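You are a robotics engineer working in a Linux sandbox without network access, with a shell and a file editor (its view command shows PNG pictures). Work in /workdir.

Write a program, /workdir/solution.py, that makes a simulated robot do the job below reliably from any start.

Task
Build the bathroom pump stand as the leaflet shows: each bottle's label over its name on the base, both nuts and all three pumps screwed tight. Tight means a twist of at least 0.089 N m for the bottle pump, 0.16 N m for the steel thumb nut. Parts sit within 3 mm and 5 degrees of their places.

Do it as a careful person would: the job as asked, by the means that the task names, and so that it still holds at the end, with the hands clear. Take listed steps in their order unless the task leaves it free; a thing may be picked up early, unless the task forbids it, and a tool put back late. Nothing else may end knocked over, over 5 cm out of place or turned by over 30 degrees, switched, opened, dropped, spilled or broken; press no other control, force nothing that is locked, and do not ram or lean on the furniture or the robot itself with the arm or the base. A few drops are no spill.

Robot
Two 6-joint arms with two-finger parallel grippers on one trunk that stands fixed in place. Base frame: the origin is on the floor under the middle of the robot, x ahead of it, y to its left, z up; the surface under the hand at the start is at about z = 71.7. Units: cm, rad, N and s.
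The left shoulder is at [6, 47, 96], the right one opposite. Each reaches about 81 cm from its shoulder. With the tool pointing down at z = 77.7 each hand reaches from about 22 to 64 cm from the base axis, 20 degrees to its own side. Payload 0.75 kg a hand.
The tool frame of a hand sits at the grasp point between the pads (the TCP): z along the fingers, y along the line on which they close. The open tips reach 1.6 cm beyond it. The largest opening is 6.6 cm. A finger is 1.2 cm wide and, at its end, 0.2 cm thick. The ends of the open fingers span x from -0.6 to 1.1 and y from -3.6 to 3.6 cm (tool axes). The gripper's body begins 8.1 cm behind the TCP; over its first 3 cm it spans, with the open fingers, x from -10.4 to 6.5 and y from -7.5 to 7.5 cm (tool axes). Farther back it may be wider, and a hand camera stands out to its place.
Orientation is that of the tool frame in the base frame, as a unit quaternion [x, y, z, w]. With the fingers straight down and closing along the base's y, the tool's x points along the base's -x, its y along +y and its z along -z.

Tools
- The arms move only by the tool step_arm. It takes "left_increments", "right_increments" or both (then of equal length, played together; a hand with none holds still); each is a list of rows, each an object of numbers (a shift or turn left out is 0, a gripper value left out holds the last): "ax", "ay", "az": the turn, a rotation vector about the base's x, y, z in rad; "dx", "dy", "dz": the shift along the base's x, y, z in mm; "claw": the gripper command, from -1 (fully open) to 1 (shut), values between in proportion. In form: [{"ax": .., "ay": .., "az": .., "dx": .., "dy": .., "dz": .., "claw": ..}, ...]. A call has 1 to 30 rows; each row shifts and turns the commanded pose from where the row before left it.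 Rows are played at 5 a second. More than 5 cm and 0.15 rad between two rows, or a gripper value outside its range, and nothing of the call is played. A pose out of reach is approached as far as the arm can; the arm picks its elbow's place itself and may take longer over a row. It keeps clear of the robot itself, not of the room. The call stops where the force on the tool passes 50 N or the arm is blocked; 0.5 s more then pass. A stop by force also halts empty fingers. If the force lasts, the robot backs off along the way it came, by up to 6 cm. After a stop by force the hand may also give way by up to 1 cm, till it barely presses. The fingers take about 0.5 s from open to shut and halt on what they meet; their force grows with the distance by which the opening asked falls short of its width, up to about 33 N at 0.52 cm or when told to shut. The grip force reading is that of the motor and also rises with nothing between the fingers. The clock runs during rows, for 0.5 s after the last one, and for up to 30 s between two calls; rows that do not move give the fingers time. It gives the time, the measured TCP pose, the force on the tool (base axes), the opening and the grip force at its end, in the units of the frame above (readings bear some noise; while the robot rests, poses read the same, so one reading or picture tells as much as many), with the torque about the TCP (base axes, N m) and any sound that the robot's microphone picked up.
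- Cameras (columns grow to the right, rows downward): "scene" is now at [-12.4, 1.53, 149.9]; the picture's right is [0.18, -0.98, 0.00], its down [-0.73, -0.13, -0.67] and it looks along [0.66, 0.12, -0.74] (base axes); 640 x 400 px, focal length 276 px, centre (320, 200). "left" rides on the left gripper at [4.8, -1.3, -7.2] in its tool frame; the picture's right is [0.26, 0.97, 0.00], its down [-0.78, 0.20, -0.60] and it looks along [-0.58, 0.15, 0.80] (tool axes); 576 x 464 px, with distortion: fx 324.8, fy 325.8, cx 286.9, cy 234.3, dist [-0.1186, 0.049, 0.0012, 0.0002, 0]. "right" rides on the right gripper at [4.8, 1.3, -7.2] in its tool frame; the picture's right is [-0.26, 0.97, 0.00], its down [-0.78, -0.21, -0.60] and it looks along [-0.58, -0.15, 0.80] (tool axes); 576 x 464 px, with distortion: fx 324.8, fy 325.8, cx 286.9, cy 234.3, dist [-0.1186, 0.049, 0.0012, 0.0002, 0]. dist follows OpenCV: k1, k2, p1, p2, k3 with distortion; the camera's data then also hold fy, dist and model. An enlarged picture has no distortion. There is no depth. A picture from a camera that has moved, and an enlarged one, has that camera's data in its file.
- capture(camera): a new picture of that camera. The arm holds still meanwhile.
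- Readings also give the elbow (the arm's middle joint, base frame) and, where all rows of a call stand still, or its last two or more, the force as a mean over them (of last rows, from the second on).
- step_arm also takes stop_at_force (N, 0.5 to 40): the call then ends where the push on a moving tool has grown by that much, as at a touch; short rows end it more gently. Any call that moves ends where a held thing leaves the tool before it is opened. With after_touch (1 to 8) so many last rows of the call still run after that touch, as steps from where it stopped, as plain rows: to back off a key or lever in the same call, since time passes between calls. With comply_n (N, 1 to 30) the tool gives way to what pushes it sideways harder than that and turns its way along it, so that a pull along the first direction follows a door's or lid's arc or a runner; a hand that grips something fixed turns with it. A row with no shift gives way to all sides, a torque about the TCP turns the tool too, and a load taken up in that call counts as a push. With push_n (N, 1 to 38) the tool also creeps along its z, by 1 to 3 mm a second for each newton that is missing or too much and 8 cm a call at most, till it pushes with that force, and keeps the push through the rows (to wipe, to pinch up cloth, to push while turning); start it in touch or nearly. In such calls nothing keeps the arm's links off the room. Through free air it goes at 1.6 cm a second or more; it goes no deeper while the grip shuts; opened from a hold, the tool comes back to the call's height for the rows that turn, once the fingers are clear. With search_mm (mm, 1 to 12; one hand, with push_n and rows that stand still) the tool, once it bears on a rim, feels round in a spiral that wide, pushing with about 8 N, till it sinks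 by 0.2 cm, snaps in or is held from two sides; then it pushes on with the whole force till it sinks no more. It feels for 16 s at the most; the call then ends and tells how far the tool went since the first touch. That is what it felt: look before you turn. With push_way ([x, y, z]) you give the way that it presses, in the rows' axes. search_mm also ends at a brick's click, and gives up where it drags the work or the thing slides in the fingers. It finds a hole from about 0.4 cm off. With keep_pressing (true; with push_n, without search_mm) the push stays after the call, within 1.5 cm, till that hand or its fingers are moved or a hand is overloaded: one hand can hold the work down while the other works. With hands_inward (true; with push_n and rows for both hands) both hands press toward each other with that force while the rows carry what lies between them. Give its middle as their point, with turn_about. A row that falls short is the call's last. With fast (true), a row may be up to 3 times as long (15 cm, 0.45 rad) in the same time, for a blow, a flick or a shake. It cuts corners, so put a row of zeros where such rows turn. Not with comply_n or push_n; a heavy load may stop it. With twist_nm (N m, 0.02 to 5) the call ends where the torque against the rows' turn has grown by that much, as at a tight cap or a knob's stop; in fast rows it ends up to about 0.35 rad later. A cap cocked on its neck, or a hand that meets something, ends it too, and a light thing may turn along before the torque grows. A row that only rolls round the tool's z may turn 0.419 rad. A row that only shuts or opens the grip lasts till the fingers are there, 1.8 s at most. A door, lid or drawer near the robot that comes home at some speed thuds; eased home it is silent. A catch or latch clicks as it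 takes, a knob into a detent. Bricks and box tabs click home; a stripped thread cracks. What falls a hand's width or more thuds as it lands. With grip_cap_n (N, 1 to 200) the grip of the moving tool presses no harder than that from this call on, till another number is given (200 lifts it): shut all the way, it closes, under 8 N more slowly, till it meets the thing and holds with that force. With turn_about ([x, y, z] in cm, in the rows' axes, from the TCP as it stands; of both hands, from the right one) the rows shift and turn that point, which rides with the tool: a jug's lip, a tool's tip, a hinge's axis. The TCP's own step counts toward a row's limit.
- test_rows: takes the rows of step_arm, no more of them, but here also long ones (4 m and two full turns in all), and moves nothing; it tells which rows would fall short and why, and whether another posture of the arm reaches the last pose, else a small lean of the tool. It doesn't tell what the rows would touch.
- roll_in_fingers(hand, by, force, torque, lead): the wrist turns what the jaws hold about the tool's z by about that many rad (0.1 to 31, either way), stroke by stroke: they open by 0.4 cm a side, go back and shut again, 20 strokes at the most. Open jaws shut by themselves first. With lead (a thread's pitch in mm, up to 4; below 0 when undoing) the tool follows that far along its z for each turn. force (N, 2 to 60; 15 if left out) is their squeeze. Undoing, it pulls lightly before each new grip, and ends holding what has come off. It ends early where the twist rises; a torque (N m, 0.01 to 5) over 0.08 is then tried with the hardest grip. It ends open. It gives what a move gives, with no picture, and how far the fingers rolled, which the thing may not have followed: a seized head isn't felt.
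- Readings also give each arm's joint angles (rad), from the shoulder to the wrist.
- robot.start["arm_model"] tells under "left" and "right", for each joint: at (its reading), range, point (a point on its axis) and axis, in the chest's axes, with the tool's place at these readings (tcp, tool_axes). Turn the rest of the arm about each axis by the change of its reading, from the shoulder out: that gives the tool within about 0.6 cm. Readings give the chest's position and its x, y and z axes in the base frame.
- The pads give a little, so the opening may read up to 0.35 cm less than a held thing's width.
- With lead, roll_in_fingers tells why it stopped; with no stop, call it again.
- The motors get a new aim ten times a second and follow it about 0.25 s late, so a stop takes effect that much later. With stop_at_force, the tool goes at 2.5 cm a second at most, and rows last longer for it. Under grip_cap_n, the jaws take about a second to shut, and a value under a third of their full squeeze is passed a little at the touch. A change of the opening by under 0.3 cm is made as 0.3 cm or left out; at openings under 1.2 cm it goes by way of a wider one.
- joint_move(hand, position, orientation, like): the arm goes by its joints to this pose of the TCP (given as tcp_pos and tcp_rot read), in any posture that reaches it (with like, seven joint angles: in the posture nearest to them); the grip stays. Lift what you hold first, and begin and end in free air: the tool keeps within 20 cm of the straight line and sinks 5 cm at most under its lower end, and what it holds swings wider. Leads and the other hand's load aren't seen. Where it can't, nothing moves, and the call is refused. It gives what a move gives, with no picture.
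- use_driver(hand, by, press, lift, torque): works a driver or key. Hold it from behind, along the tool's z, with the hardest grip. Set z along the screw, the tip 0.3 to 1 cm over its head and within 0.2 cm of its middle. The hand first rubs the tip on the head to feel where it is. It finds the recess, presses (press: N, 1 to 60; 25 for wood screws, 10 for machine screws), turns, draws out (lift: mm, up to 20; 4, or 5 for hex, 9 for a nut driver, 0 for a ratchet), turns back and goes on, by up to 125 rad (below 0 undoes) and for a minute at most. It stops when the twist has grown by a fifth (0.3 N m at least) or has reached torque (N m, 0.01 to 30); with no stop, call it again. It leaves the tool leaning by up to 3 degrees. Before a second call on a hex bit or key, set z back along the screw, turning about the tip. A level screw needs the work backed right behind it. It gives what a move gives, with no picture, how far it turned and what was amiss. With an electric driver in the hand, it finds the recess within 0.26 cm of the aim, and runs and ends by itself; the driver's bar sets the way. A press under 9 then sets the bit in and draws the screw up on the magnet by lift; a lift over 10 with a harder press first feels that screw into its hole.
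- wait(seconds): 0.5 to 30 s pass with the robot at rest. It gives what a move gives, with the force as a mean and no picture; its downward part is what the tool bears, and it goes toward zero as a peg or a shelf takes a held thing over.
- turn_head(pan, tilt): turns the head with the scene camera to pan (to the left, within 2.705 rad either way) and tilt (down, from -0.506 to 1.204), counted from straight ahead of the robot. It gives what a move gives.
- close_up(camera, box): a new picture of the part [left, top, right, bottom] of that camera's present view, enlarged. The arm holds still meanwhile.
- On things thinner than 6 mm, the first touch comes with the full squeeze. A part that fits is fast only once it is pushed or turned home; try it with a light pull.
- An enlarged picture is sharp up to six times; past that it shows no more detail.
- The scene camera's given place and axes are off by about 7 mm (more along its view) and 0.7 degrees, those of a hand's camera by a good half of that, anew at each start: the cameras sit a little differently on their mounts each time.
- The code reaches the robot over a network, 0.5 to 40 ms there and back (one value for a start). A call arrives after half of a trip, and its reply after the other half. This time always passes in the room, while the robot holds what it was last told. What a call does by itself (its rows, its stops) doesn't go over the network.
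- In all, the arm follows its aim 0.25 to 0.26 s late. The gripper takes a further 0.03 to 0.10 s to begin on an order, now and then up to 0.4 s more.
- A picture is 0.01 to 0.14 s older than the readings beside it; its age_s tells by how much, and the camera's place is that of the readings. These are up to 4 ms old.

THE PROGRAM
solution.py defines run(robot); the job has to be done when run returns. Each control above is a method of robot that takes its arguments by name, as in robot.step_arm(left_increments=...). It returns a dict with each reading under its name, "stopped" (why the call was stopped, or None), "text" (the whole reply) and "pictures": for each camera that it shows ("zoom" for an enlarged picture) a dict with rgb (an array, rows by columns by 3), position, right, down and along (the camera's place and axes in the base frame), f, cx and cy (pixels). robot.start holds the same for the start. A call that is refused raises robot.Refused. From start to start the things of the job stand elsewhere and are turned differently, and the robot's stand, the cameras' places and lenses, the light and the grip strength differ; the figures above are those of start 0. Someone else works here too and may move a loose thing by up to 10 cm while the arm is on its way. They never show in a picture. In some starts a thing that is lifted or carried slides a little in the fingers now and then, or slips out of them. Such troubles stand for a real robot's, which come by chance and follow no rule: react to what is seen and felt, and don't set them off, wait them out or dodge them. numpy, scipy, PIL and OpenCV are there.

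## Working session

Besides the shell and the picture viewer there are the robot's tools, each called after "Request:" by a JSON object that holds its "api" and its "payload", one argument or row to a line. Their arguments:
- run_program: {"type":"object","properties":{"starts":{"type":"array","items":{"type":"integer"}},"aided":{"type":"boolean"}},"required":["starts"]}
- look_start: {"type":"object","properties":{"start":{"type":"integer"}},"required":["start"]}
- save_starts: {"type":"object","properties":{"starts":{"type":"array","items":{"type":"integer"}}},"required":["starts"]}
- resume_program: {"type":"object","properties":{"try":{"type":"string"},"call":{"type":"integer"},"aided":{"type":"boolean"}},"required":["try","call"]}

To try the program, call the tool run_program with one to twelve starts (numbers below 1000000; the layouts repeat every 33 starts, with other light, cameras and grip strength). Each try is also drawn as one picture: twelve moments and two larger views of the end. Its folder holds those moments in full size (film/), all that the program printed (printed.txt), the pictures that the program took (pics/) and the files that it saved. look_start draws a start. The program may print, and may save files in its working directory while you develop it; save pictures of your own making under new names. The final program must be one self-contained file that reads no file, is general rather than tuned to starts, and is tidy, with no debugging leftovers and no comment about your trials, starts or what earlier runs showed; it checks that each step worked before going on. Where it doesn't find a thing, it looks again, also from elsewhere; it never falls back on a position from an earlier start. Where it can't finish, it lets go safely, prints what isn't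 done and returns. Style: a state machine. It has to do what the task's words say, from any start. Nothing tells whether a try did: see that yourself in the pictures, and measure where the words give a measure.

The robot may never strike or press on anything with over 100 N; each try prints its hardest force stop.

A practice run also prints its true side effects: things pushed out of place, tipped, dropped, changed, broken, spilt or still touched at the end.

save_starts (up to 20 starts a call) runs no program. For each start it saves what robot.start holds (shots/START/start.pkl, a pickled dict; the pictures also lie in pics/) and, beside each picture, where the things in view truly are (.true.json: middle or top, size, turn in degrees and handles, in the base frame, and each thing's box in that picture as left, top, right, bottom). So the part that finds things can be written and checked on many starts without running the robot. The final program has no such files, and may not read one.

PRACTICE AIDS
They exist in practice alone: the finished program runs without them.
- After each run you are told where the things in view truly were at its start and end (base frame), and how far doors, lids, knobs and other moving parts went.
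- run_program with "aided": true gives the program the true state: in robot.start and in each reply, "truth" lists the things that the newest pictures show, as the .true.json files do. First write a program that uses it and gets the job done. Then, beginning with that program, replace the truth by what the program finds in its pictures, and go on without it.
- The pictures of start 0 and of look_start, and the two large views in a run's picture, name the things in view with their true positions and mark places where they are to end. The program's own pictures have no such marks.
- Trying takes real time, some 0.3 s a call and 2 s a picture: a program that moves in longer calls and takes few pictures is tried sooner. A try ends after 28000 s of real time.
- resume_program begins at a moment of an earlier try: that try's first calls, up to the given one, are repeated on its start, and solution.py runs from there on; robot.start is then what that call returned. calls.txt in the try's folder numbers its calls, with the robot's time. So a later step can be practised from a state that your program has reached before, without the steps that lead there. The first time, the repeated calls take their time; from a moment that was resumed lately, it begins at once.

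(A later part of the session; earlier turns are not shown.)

View /workdir/v/a.png

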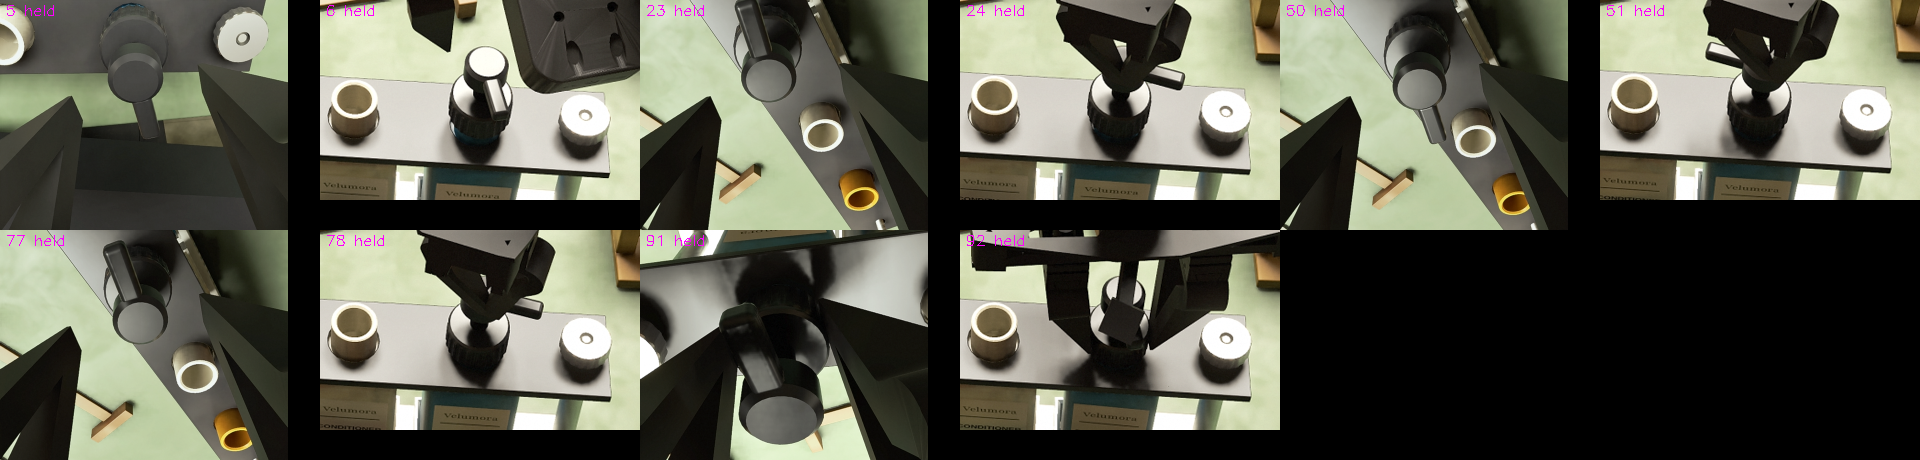

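```bash
cd /workdir && ls -la . src dev tools && wc -l src/*.py dev/*.py
```

```text
.:
total 88
drwxr-xr-x 10 agent agent  4096 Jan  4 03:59 .
drwxr-xr-x 22 root  root   4096 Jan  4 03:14 ..
drwxr-xr-x  2 agent agent  4096 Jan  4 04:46 dev
drwxr-xr-x  2 agent agent  4096 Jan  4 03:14 pics
drwxr-xr-x 45 agent agent  4096 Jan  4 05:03 runs
drwxr-xr-x 22 agent agent  4096 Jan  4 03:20 shots
-rw-r--r--  1 agent agent 43036 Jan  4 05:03 solution.py
drwxr-xr-x  2 agent agent  4096 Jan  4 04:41 src
drwxr-xr-x  3 agent agent  4096 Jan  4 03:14 start0
drwxr-xr-x  2 agent agent  4096 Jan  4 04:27 tools
drwxr-xr-x  2 agent agent  4096 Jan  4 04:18 v

dev:
total 156
drwxr-xr-x  2 agent agent 4096 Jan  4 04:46 .
drwxr-xr-x 10 agent agent 4096 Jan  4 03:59 ..
-rw-r--r--  1 agent agent 1889 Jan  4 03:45 a_cal.py
-rw-r--r--  1 agent agent 1866 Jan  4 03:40 a_fric.py
-rw-r--r--  1 agent agent  765 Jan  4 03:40 a_fric2.py
-rw-r--r--  1 agent agent 2355 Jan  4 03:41 a_fric3.py
-rw-r--r--  1 agent agent 2643 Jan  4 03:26 base0.py
-rw-r--r--  1 agent agent 1131 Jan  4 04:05 cal0.pkl
-rw-r--r--  1 agent agent 1120 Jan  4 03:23 e1.py
-rw-r--r--  1 agent agent 1629 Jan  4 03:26 e2.py
-rw-r--r--  1 agent agent 1355 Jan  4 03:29 e3.py
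-rw-r--r--  1 agent agent 1377 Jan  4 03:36 e4.py
-rw-r--r--  1 agent agent 1273 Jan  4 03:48 e5.py
-rw-r--r--  1 agent agent 1009 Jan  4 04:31 jt.py
-rw-r--r--  1 agent agent 2677 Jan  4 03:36 kin0.py
-rw-r--r--  1 agent agent 1299 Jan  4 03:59 lib.py
-rw-r--r--  1 agent agent 2043 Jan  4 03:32 m_base.py
-rw-r--r--  1 agent agent  395 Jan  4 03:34 m_base2.py
-rw-r--r--  1 agent agent 1212 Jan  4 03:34 m_base3.py
-rw-r--r--  1 agent agent 2625 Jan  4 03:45 m_cal.py
-rw-r--r--  1 agent agent  668 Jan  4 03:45 m_cal2.py
-rw-r--r--  1 agent agent 3882 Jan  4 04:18 m_parts.py
-rw-r--r--  1 agent agent  704 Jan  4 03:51 mosaic.py
-rw-r--r--  1 agent agent  612 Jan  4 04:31 pics.py
-rw-r--r--  1 agent agent  776 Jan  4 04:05 rec.py
-rw-r--r--  1 agent agent 2321 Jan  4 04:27 st0.pkl
-rw-r--r--  1 agent agent  542 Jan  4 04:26 t1.py
-rw-r--r--  1 agent agent 1111 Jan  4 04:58 t2.py
-rw-r--r--  1 agent agent 1865 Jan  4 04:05 t_cal.py
-rw-r--r--  1 agent agent 3022 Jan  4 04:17 v0.py
-rw-r--r--  1 agent agent 7045 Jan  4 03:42 vis0.py
-rw-r--r--  1 agent agent 4787 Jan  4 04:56 x0.py
-rw-r--r--  1 agent agent 2784 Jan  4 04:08 x1.py
-rw-r--r--  1 agent agent 1133 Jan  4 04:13 x2.py
-rw-r--r--  1 agent agent 3271 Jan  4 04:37 x3.py
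-rw-r--r--  1 agent agent 2345 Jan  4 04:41 x4.py
-rw-r--r--  1 agent agent 1537 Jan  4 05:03 x5.py

src:
total 48
drwxr-xr-x  2 agent agent  4096 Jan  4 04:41 .
drwxr-xr-x 10 agent agent  4096 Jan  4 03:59 ..
-rw-r--r--  1 agent agent  7974 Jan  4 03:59 a_geometry.py
-rw-r--r--  1 agent agent  6345 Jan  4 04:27 b_parts.py
-rw-r--r--  1 agent agent  5902 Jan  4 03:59 c_view.py
-rw-r--r--  1 agent agent 12973 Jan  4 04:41 d_arm.py

tools:
total 28
drwxr-xr-x  2 agent agent 4096 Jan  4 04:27 .
drwxr-xr-x 10 agent agent 4096 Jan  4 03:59 ..
-rw-r--r--  1 agent agent  585 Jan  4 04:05 build.py
-rw-r--r--  1 agent agent  762 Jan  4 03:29 crop.py
-rw-r--r--  1 agent agent  859 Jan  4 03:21 lay.py
-rw-r--r--  1 agent agent  657 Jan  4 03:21 mont.py
-rw-r--r--  1 agent agent   97 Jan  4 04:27 x.sh
  215 src/a_geometry.py
  138 src/b_parts.py
  116 src/c_view.py
  284 src/d_arm.py
   25 dev/a_cal.py
   32 dev/a_fric.py
   12 dev/a_fric2.py
   41 dev/a_fric3.py
   59 dev/base0.py
   27 dev/e1.py
   31 dev/e2.py
   31 dev/e3.py
   24 dev/e4.py
   19 dev/e5.py
   19 dev/jt.py
   45 dev/kin0.py
   23 dev/lib.py
   38 dev/m_base.py
    8 dev/m_base2.py
   19 dev/m_base3.py
   48 dev/m_cal.py
   11 dev/m_cal2.py
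   50 dev/m_parts.py
   11 dev/mosaic.py
    8 dev/pics.py
   19 dev/rec.py
   13 dev/t1.py
   12 dev/t2.py
   35 dev/t_cal.py
   49 dev/v0.py
  118 dev/vis0.py
   77 dev/x0.py
   51 dev/x1.py
   25 dev/x2.py
   44 dev/x3.py
   33 dev/x4.py
   25 dev/x5.py
 1835 total
```

```bash
cd /workdir && cat src/a_geometry.py src/b_parts.py
```

```text
"""Builds the bathroom pump stand: three bottles, the collar plate, two nuts, three pumps.

Lengths are in cm, angles in rad; a pose is a 4 x 4 matrix in the robot's base frame.
"""
import functools
import itertools

import cv2
import numpy as np
from scipy.optimize import least_squares
from scipy.spatial import ConvexHull
from scipy.spatial.transform import Rotation

# ---------------------------------------------------------------------------------------------
# Geometry
# ---------------------------------------------------------------------------------------------

PI = np.pi
UP = np.array([0.0, 0.0, 1.0])
norm = np.linalg.norm
rad = np.radians


def pose(place=(0, 0, 0), axes=np.eye(3)):
    result = np.eye(4)
    result[:3, :3], result[:3, 3] = axes, place
    return result


def shift(x=0.0, y=0.0, z=0.0):
    return pose((x, y, z))


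def turn_x(angle):
    c, s = np.cos(angle), np.sin(angle)
    return np.array([[1, 0, 0, 0], [0, c, -s, 0], [0, s, c, 0], [0, 0, 0, 1]])


def turn_y(angle):
    c, s = np.cos(angle), np.sin(angle)
    return np.array([[c, 0, s, 0], [0, 1, 0, 0], [-s, 0, c, 0], [0, 0, 0, 1]])


def turn_z(angle):
    c, s = np.cos(angle), np.sin(angle)
    return np.array([[c, -s, 0, 0], [s, c, 0, 0], [0, 0, 1, 0], [0, 0, 0, 1]])


def inv(m):
    return pose(-m[:3, :3].T @ m[:3, 3], m[:3, :3].T)


def from_vector(v):
    """The pose of a shift and a rotation vector."""
    return pose(v[:3], cv2.Rodrigues(np.array(v[3:6], float))[0])


def to_vector(m):
    return np.r_[m[:3, 3], Rotation.from_matrix(m[:3, :3]).as_rotvec()]


def nudged(m, v):
    """The pose m shifted by v[:3] and turned by v[3:] about its own origin, in outer axes."""
    return pose(m[:3, 3] + v[:3], from_vector(v)[:3, :3] @ m[:3, :3])


def difference(a, b):
    """The nudge that takes pose b to pose a."""
    return to_vector(pose(a[:3, 3] - b[:3, 3], a[:3, :3] @ b[:3, :3].T))


def put(m, points):
    return np.asarray(points, float) @ m[:3, :3].T + m[:3, 3]


def unit(v):
    return v / (norm(v, axis=-1, keepdims=True) + 1e-12)


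def wrap(angle, period=2 * PI):
    return (angle + period / 2) % period - period / 2


def heading(v):
    return np.arctan2(v[1], v[0])


def angle_between(a, b):
    return np.arccos(np.clip(unit(a) @ unit(b), -1, 1))


def spaced(a, b, step):
    """Points from a to b, both included, no farther apart than step."""
    a, b = np.asarray(a, float), np.asarray(b, float)
    return np.linspace(a, b, int(np.ceil(norm(b - a) / step - 1e-9)) + 1)


def box_corners(low, high):
    return np.array(list(itertools.product(*zip(low, high))), float)


def disc_corners(x, y, z, radius, count=12):
    angle = np.arange(count) * 2 * PI / count
    return np.c_[x + radius * np.cos(angle), y + radius * np.sin(angle), np.full(count, z)]


class Solid:
    """A union of convex pieces, kept as their planes and as points along their edges."""

    def __init__(self, planes, starts, points):
        self.planes, self.starts, self.points = planes, starts, points
        self.low, self.high = points.min(0), points.max(0)

    @classmethod
    def around(cls, pieces, step=0.6):
        """The solid whose pieces are the hulls of these sets of corners."""
        planes, points = [], []
        for corners in pieces:
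            hull = ConvexHull(corners)
            flat = hull.equations.round(5)
            planes.append(np.unique(flat, axis=0))
            for face, neighbours in enumerate(hull.neighbors):
                for k, other in enumerate(neighbours):
                    if other > face and (flat[face] != flat[other]).any():
                        points.append(spaced(*hull.points[np.delete(hull.simplices[face], k)], step))
        points = np.vstack(points)
        _, keep = np.unique(np.round(points / (0.4 * step)), axis=0, return_index=True)
        points = np.vstack([points[keep], *pieces])
        starts = np.cumsum([0] + [len(p) for p in planes[:-1]])
        return cls(np.vstack(planes), starts, np.unique(points.round(3), axis=0))

    def at(self, m):
        return Solid(self.planes @ inv(m), self.starts, put(m, self.points))

    def distance(self, points):
        """A lower bound of each point's distance; below zero inside."""
        beyond = self.planes[:, :3] @ points.T + self.planes[:, 3:]
        return np.maximum.reduceat(beyond, self.starts).min(0)

    def gap(self, other, limit):
        """The room between two solids, or limit where there is more."""
        if (self.low > other.high + limit).any() or (other.low > self.high + limit).any():
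            return limit
        least = limit
        for a, b in ((self, other), (other, self)):
            near = b.points[((b.points > a.low - limit) & (b.points < a.high + limit)).all(1)]
            if len(near):
                least = min(least, a.distance(near).min())
        return least

    def hides(self, points, eye, shrink=0.04):
        """Tells for each point whether the solid lies between it and the eye."""
        start = self.planes[:, :3] @ points.T + self.planes[:, 3:] + shrink
        end = self.planes[:, :3] @ eye[:, None] + self.planes[:, 3:] + shrink
        falls = start > end
        crossing = start / np.where(falls, start - end, start - end - 1e-9)
        enter = np.maximum.reduceat(np.where(falls, crossing, 0), self.starts)
        leave = np.minimum.reduceat(np.where(falls, 1, crossing), self.starts)
        return (np.maximum(enter, 0) < np.minimum(leave, 1)).any(0)


class Shape:
    """A thing's form: convex pieces, and samples of the edges that it shows in pictures.

    A sample's tone is 1 where the thing is brighter than what lies beyond the edge, -1 where
    it is darker, and 0 where it may be either.
    """

    def __init__(self, step=0.6):
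        self.pieces, self.rows, self.step = [], [], step

    def box(self, low, high):
        self.pieces.append(box_corners(low, high))

    def cylinder(self, x, y, low, high, radius, count=12):
        self.pieces.append(np.vstack([disc_corners(x, y, z, radius, count) for z in (low, high)]))

    def line(self, a, b, outward, count, tone=0, radius=0.0):
        a, b = np.array(a, float), np.array(b, float)
        for t in 0.05 + 0.9 * (np.arange(count) + 0.5) / count:
            self.rows.append(np.r_[a + t * (b - a), unit(b - a), outward, radius, tone])

    def frame(self, x, y, z, half_x, half_y, count_x, count_y, tone=0):
        for s in (-1, 1):
            edge_x, edge_y = x + s * half_x, y + s * half_y
            self.line((x - half_x, edge_y, z), (x + half_x, edge_y, z), (0, s, 0), count_x, tone)
            self.line((edge_x, y - half_y, z), (edge_x, y + half_y, z), (s, 0, 0), count_y, tone)

    def ring(self, x, y, z, radius, count, tone=0):
        for u, v, _ in disc_corners(0, 0, 0, 1, count):
            self.rows.append(np.r_[x + radius * u, y + radius * v, z, -v, u, 0, u, v, 0, 0, tone])

    def rod(self, a, b, radius, count, tone=0):
        """The two outlines of a round rod, which depend on where it is seen from."""
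        for s in (-1, 1):
            self.line(a, b, (0, 0, 0), count, tone, s * radius)

    def solid(self):
        return Solid.around(self.pieces, self.step)

    def table(self):
        return np.array(self.rows)

    def edges(self, eye):
        """Place, direction, outward direction and tone of the samples that face this eye."""
        place, along, outward, radius, tone = np.split(self.table, (3, 6, 9, 10), axis=1)
        sight = eye - place
        sight -= along * (sight * along).sum(1, keepdims=True)
        sine = np.clip(radius / (norm(sight, axis=1, keepdims=True) + 1e-9), -1, 1)
        side = np.cross(along, unit(sight))
        place = place + radius * (unit(sight) * sine + side * np.sqrt(1 - sine ** 2))
        shown = ~self.solid.hides(place, eye)
        return place[shown], along[shown], (outward + side * np.sign(radius))[shown], tone[shown, 0]


# ---------------------------------------------------------------------------------------------
# The things' forms. Each stands on z = 0; the base's front, a label and a spout face -y.
# ---------------------------------------------------------------------------------------------

POCKET_PITCH, POCKET_FLOOR, POCKET_RIM = 6.25, 0.62, 2.65
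POST_X, POST_TOP, STUD_TOP = 11.6, 12.0, 13.8
BOTTLE_HALF, BOTTLE_SHOULDER, BOTTLE_TOP, NECK_RADIUS = 2.3, 11.3, 13.4, 1.16
PLATE_THICKNESS, REST_HEIGHT = 0.5, 1.58
NUT_RADIUS, NUT_TOP = 1.2, 1.4
TUBE_END, COLLAR_RADIUS, COLLAR_TOP, PUMP_TOP = -9.8, 1.5, 1.6, 4.4


def base_shape(posts=True):
    shape = Shape()
    shape.box((-12.8, -3.35, 0), (12.8, 3.35, POCKET_FLOOR))
    shape.frame(0, 0, POCKET_FLOOR, 12.79, 3.3, 30, 14, 1)
    for x in (-POST_X, POST_X):
        shape.cylinder(x, 0, POCKET_FLOOR, POST_TOP, 0.59, 8)
        shape.cylinder(x, 0, POST_TOP, STUD_TOP, 0.22, 6)
        if posts:
            shape.rod((x, 0, 1.6), (x, 0, POST_TOP), 0.59, 16)
            shape.rod((x, 0, POST_TOP), (x, 0, 13.6), 0.285, 4)
            shape.ring(x, 0, POST_TOP, 0.59, 24, 1)
            shape.ring(x, 0, STUD_TOP, 0.2, 12, 1)
    for x in (-POCKET_PITCH, 0, POCKET_PITCH):
        shape.frame(x, 0, POCKET_RIM, 2.715, 2.715, 8, 8, 1)
        shape.frame(x, 0, POCKET_RIM, 2.51, 2.51, 6, 6, -1)
        shape.frame(x, 0, POCKET_FLOOR, 2.39, 2.39, 4, 4, 1)
        if x:
            shape.frame(x, 1.675, POCKET_FLOOR + 0.03, 2.1, 0.705, 6, 3, -1)
        for s in (-2.54, 2.54):
            shape.box((x + s - 0.15, -2.69, POCKET_FLOOR), (x + s + 0.15, 2.69, POCKET_RIM - 0.1))
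            shape.box((x - 2.69, s - 0.15, POCKET_FLOOR), (x + 2.69, s + 0.15, POCKET_RIM - 0.1))
    return shape


def bottle_shape():
    shape, r = Shape(), 0.36
    c, brim = BOTTLE_HALF - r, BOTTLE_SHOULDER - 0.7 * r
    corners = list(itertools.product((-c, c), repeat=2))
    shape.pieces.append(np.vstack([disc_corners(x, y, z, r, 8) for x, y in corners for z in (0, brim + 0.1)]
                                  + [disc_corners(0, 0, 11.62, 1.1, 4)]))
    shape.cylinder(0, 0, BOTTLE_SHOULDER, BOTTLE_TOP, NECK_RADIUS)
    for x, y in corners:
        shape.rod((x, y, 0.5), (x, y, brim), r, 14)
    for s in (-c, c):
        shape.rod((-c, s, brim), (c, s, brim), r, 8)
        shape.rod((s, -c, brim), (s, c, brim), r, 8)
    shape.frame(0, 0, 0.1, BOTTLE_HALF - 0.03, BOTTLE_HALF - 0.03, 6, 6)
    shape.rod((0, 0, 11.66), (0, 0, BOTTLE_TOP), NECK_RADIUS, 5)
    shape.ring(0, 0, BOTTLE_TOP, NECK_RADIUS, 24, 1)
    shape.ring(0, 0, BOTTLE_TOP, 0.88, 24, -1)
    shape.ring(0, 0, 11.66, NECK_RADIUS + 0.01, 20)
    return shape


def plate_shape():
    shape = Shape()
    shape.box((-12.8, -2.4, 0), (12.8, 2.4, PLATE_THICKNESS))
    shape.frame(0, 0, PLATE_THICKNESS, 12.8, 2.4, 30, 8)
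    shape.frame(0, 0, 0, 12.8, 2.4, 30, 8)
    for x in (-POCKET_PITCH, 0, POCKET_PITCH):
        shape.ring(x, 0, PLATE_THICKNESS, 1.28, 24)
    for x in (-POST_X, POST_X):
        shape.ring(x, 0, PLATE_THICKNESS, 0.38, 12)
    return shape


def nut_shape():
    shape = Shape(0.4)
    shape.cylinder(0, 0, 0.4, NUT_TOP, NUT_RADIUS, 24)
    shape.cylinder(0, 0, 0, 0.4, 0.7)
    shape.ring(0, 0, NUT_TOP, NUT_RADIUS, 32, 1)
    shape.ring(0, 0, NUT_TOP, 0.34, 16, -1)
    shape.ring(0, 0, 0.4, NUT_RADIUS, 24)
    return shape


def pump_shape():
    """The pump, with the lower rim of its collar at z = 0."""
    shape = Shape(0.4)
    for low, high, radius, count, tone in ((TUBE_END, -2.6, 0.22, 20, 1), (-2.2, 0, 0.56, 6, 1),
                                           (0, COLLAR_TOP, COLLAR_RADIUS, 6, -1), (COLLAR_TOP, 3.3, 0.44, 4, -1),
                                           (3.3, PUMP_TOP, 1.03, 4, -1)):
        shape.cylinder(0, 0, low, high, radius, 16 if radius > 1 else 8)
        shape.rod((0, 0, low), (0, 0, high), radius, count, tone)
    for z, radius, count, tone in ((TUBE_END, 0.22, 6, 1), (0, COLLAR_RADIUS, 24, -1),
                                   (COLLAR_TOP, COLLAR_RADIUS, 24, -1), (3.3, 1.03, 16, -1), (PUMP_TOP, 1.03, 16, -1)):
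        shape.ring(0, 0, z, radius, count, tone)
    shape.pieces.append(put(shift(z=4.0) @ turn_x(PI / 2), [disc_corners(0, 0, z, 0.4, 8) for z in (0, 2.93)])
                        .reshape(-1, 3))
    shape.rod((0, -2.93, 4.0), (0, -1.1, 4.0), 0.4, 8, -1)
    return shape


def holder_shape():
    shape = Shape(0.8)
    shape.box((-11.25, -4.47, 0), (11.25, 4.47, 0.6))
    shape.box((-11.25, -2.5, 9.85), (11.25, 2.5, 10.7))
    for z, half_y in ((0, 4.47), (0.6, 4.47), (9.85, 2.5), (10.7, 2.5)):
        shape.frame(0, 0, z, 11.25, half_y, 20, 6)
    for s in (-1, 1):
        shape.box((s * 10.65 - 0.6, -2.5, 0.6), (s * 10.65 + 0.6, 2.5, 9.85))
        for x, y in itertools.product((10.05, 11.25), (-2.5, 2.5)):
            shape.line((s * x, y, 0.6), (s * x, y, 9.85), (0, y, 0), 8)
    for x in (-6.55, 0, 6.55):
        shape.ring(x, 0, 10.7, 0.73, 12)
    return shape


BASE, BASE_FOOT = base_shape(), base_shape(posts=False)
BOTTLE, PLATE, NUT, PUMP, HOLDER = bottle_shape(), plate_shape(), nut_shape(), pump_shape(), holder_shape()

PAD_X = 0.35
# A finger's sections: z, x from and to, and how far its inner and outer face lie beyond the opening.
FINGER = ((1.6, -0.15, 0.87, 0.0, 0.28), (-3.0, -1.8, 1.8, 0.3, 2.2), (-4.2, -2.8, 2.8, 0.3, 2.7),
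          (-8.1, -2.8, 2.8, 0.3, 3.2))


@functools.lru_cache(None)
def fingers_solid(opening):
    pieces = []
    for s in (-1, 1):
        sections = [box_corners((x0, s * (opening / 2 + y0), z), (x1, s * (opening / 2 + y1), z))[::2]
                    for z, x0, x1, y0, y1 in FINGER]
        pieces += [np.vstack(pair) for pair in zip(sections, sections[1:])]
    return Solid.around(pieces, 0.5)


PALM = Solid.around([box_corners((-3.2, -7.5, -11.5), (3.2, 7.5, -8.1)),
                     box_corners((-10.4, -2.4, -14.5), (0, 2.4, -8.1)),
                     box_corners((3.0, -3.2, -11.0), (6.5, 3.2, -5.6)),
                     box_corners((-3.5, -3.5, -23.0), (3.5, 3.5, -11.5))], 1.0)
FOREARM_SOLID = Solid.around([box_corners((-3.5, -3.5, -3), (3.5, 3.5, 32))], 1.5)
UPPER_ARM_SOLID = Solid.around([box_corners((-3.5, -5, -4), (3.5, 5, 33)), box_corners((0, -5, 26), (9, 5, 33))], 2.0)
PLATFORM = Solid.around([box_corners((-25, -64, 60), (17.2, 64, 83.5))], 2.0)
```

```bash
cd /workdir && cat src/c_view.py
```

```text
# ---------------------------------------------------------------------------------------------
# Pictures, and fitting shapes to them
# ---------------------------------------------------------------------------------------------

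def camera_pose(picture):
    u, _, v = np.linalg.svd(np.array([picture["right"], picture["down"], picture["along"]]).T)
    return pose(picture["position"], u @ v)


class View:
    """A picture without distortion, with the camera's pose and the solids that may hide things."""

    def __init__(self, picture, camera, screens=()):
        self.rgb, self.f = picture["rgb"], picture["f"]
        self.centre = np.array([picture["cx"], picture["cy"]]) - 0.5
        self.size = np.array(self.rgb.shape[1::-1])
        self.camera, self.screens = camera, list(screens)

    @property
    def eye(self):
        return self.camera[:3, 3]

    def smooth(self):
        return cv2.GaussianBlur(self.rgb.astype(np.float32), (0, 0), 0.8)

    def project(self, points):
        local = (points - self.eye) @ self.camera[:3, :3]
        return local[..., :2] / np.maximum(local[..., 2:], 1e-3) * self.f + self.centre

    def shows(self, points, others=(), border=3):
        """Tells for each point whether it is in the picture and not hidden."""
        pixels = self.project(points)
        shown = ((pixels > border) & (pixels < self.size - 1 - border)).all(1)
        for solid in itertools.chain(self.screens, others):
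            if not shown.any():
                break
            shown[shown] = ~solid.hides(points[shown], self.eye)
        return shown

    def sample(self, pixels, image=None):
        """The colours at a two-dimensional array of pixel places."""
        pixels = pixels.astype(np.float32)
        image = self.smooth if image is None else image
        return cv2.remap(image, pixels[..., 0], pixels[..., 1], cv2.INTER_LINEAR,
                         borderMode=cv2.BORDER_REPLICATE)

    def outline(self, shape, where, others=()):
        """Place, pixel, outward normal and tone of the edge samples that should be in view."""
        place, along, outward, tone = shape.edges(put(inv(where), self.eye))
        place, along, outward = put(where, place), along @ where[:3, :3].T, outward @ where[:3, :3].T
        pixels = self.project(place)
        tangent = (self.project(place + 0.01 * along) - pixels) / 0.01
        normal = unit(tangent[:, ::-1] * (1, -1))
        lean = ((self.project(place + 0.01 * outward) - pixels) * normal).sum(1)
        normal *= np.where(lean < 0, -1, 1)[:, None]
        keep = norm(tangent, axis=1) > 0.2 * self.f / norm(place - self.eye, axis=1)
        keep[keep] = self.shows(place[keep], others)
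        return place[keep], pixels[keep], normal[keep], tone[keep]

    def find_edges(self, pixels, normal, tone, reach):
        """Looks along each normal for the best edge; gives its offset and its strength, 0 to 1."""
        offsets = np.arange(-reach - 1, reach + 1.01, 0.5)
        line = pixels[:, None] + offsets[:, None] * normal[:, None]
        aside = 1.5 * (normal[:, ::-1] * (1, -1))[:, None]
        profile = (self.sample(line - aside) + self.sample(line) + self.sample(line + aside)) / 3
        rise = profile[:, 2:] - profile[:, :-2]
        step = norm(rise, axis=2) * (rise.sum(2) * tone[:, None] <= 0)
        inner, offsets = step[:, 1:-1], offsets[2:-2]
        peaks = np.where((inner >= step[:, 2:]) & (inner > step[:, :-2]), inner, 0)
        best = (peaks / (peaks + 15) * np.exp(-0.5 * (offsets / (0.6 * reach)) ** 2)).argmax(1)
        rows = np.arange(len(pixels))
        before, top, after = (step[rows, best + k] for k in range(3))
        fine = 0.25 * (before - after) / np.minimum(before - 2 * top + after, -1e-6)
        strength = peaks[rows, best]
        return np.where(strength > 0, offsets[best] + fine, 0), strength / (strength + 10)


class Fit:
    """A shape's pose fitted to the edges in some views.

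    spread tells how far the pose may be off (a nudge); reaches are the search widths in pixels.
    quality is the share of the expected edge samples that were found, count their number.
    """

    def __init__(self, shape, guess, views, spread, reaches=(10, 6, 4, 3, 2, 2), others=(), start=None):
        prior = np.diag(1 / np.square(spread))
        self.pose = guess if start is None else start
        self.quality, self.count, self.information = 0.0, 0, np.zeros((6, 6))
        for reach in reaches:
            found = [m for m in (self._measure(shape, v, reach, others) for v in views) if m]
            if not found:
                self.quality, self.count = 0.0, 0
                return
            slope, offset, strength = (np.concatenate(column) for column in zip(*found))
            pull = prior @ difference(guess, self.pose)
            change = np.zeros(6)
            for _ in range(6):
                weight = strength / (1 + ((offset - slope @ change) / (0.3 * reach)) ** 2) ** 2
                self.information = slope.T @ (slope * weight[:, None])
                change = np.linalg.solve(self.information + prior, slope.T @ (weight * offset) + pull)
            self.pose = nudged(self.pose, change)
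            hits = (np.abs(offset - slope @ change) < reaches[-1] / 2) & (strength > 0.3)
            self.quality, self.count = hits.mean(), len(hits)

    def _measure(self, shape, view, reach, others):
        place, pixels, normal, tone = view.outline(shape, self.pose, others)
        if not len(place):
            return None
        depth = (place - view.eye) @ view.camera[:3, 2]
        inward = -((pixels - view.centre) * normal).sum(1)
        gradient = np.c_[view.f * normal, inward] @ view.camera[:3, :3].T / depth[:, None]
        slope = np.c_[gradient, np.cross(place - self.pose[:3, 3], gradient)]
        return (slope, *view.find_edges(pixels, normal, tone, reach))
```

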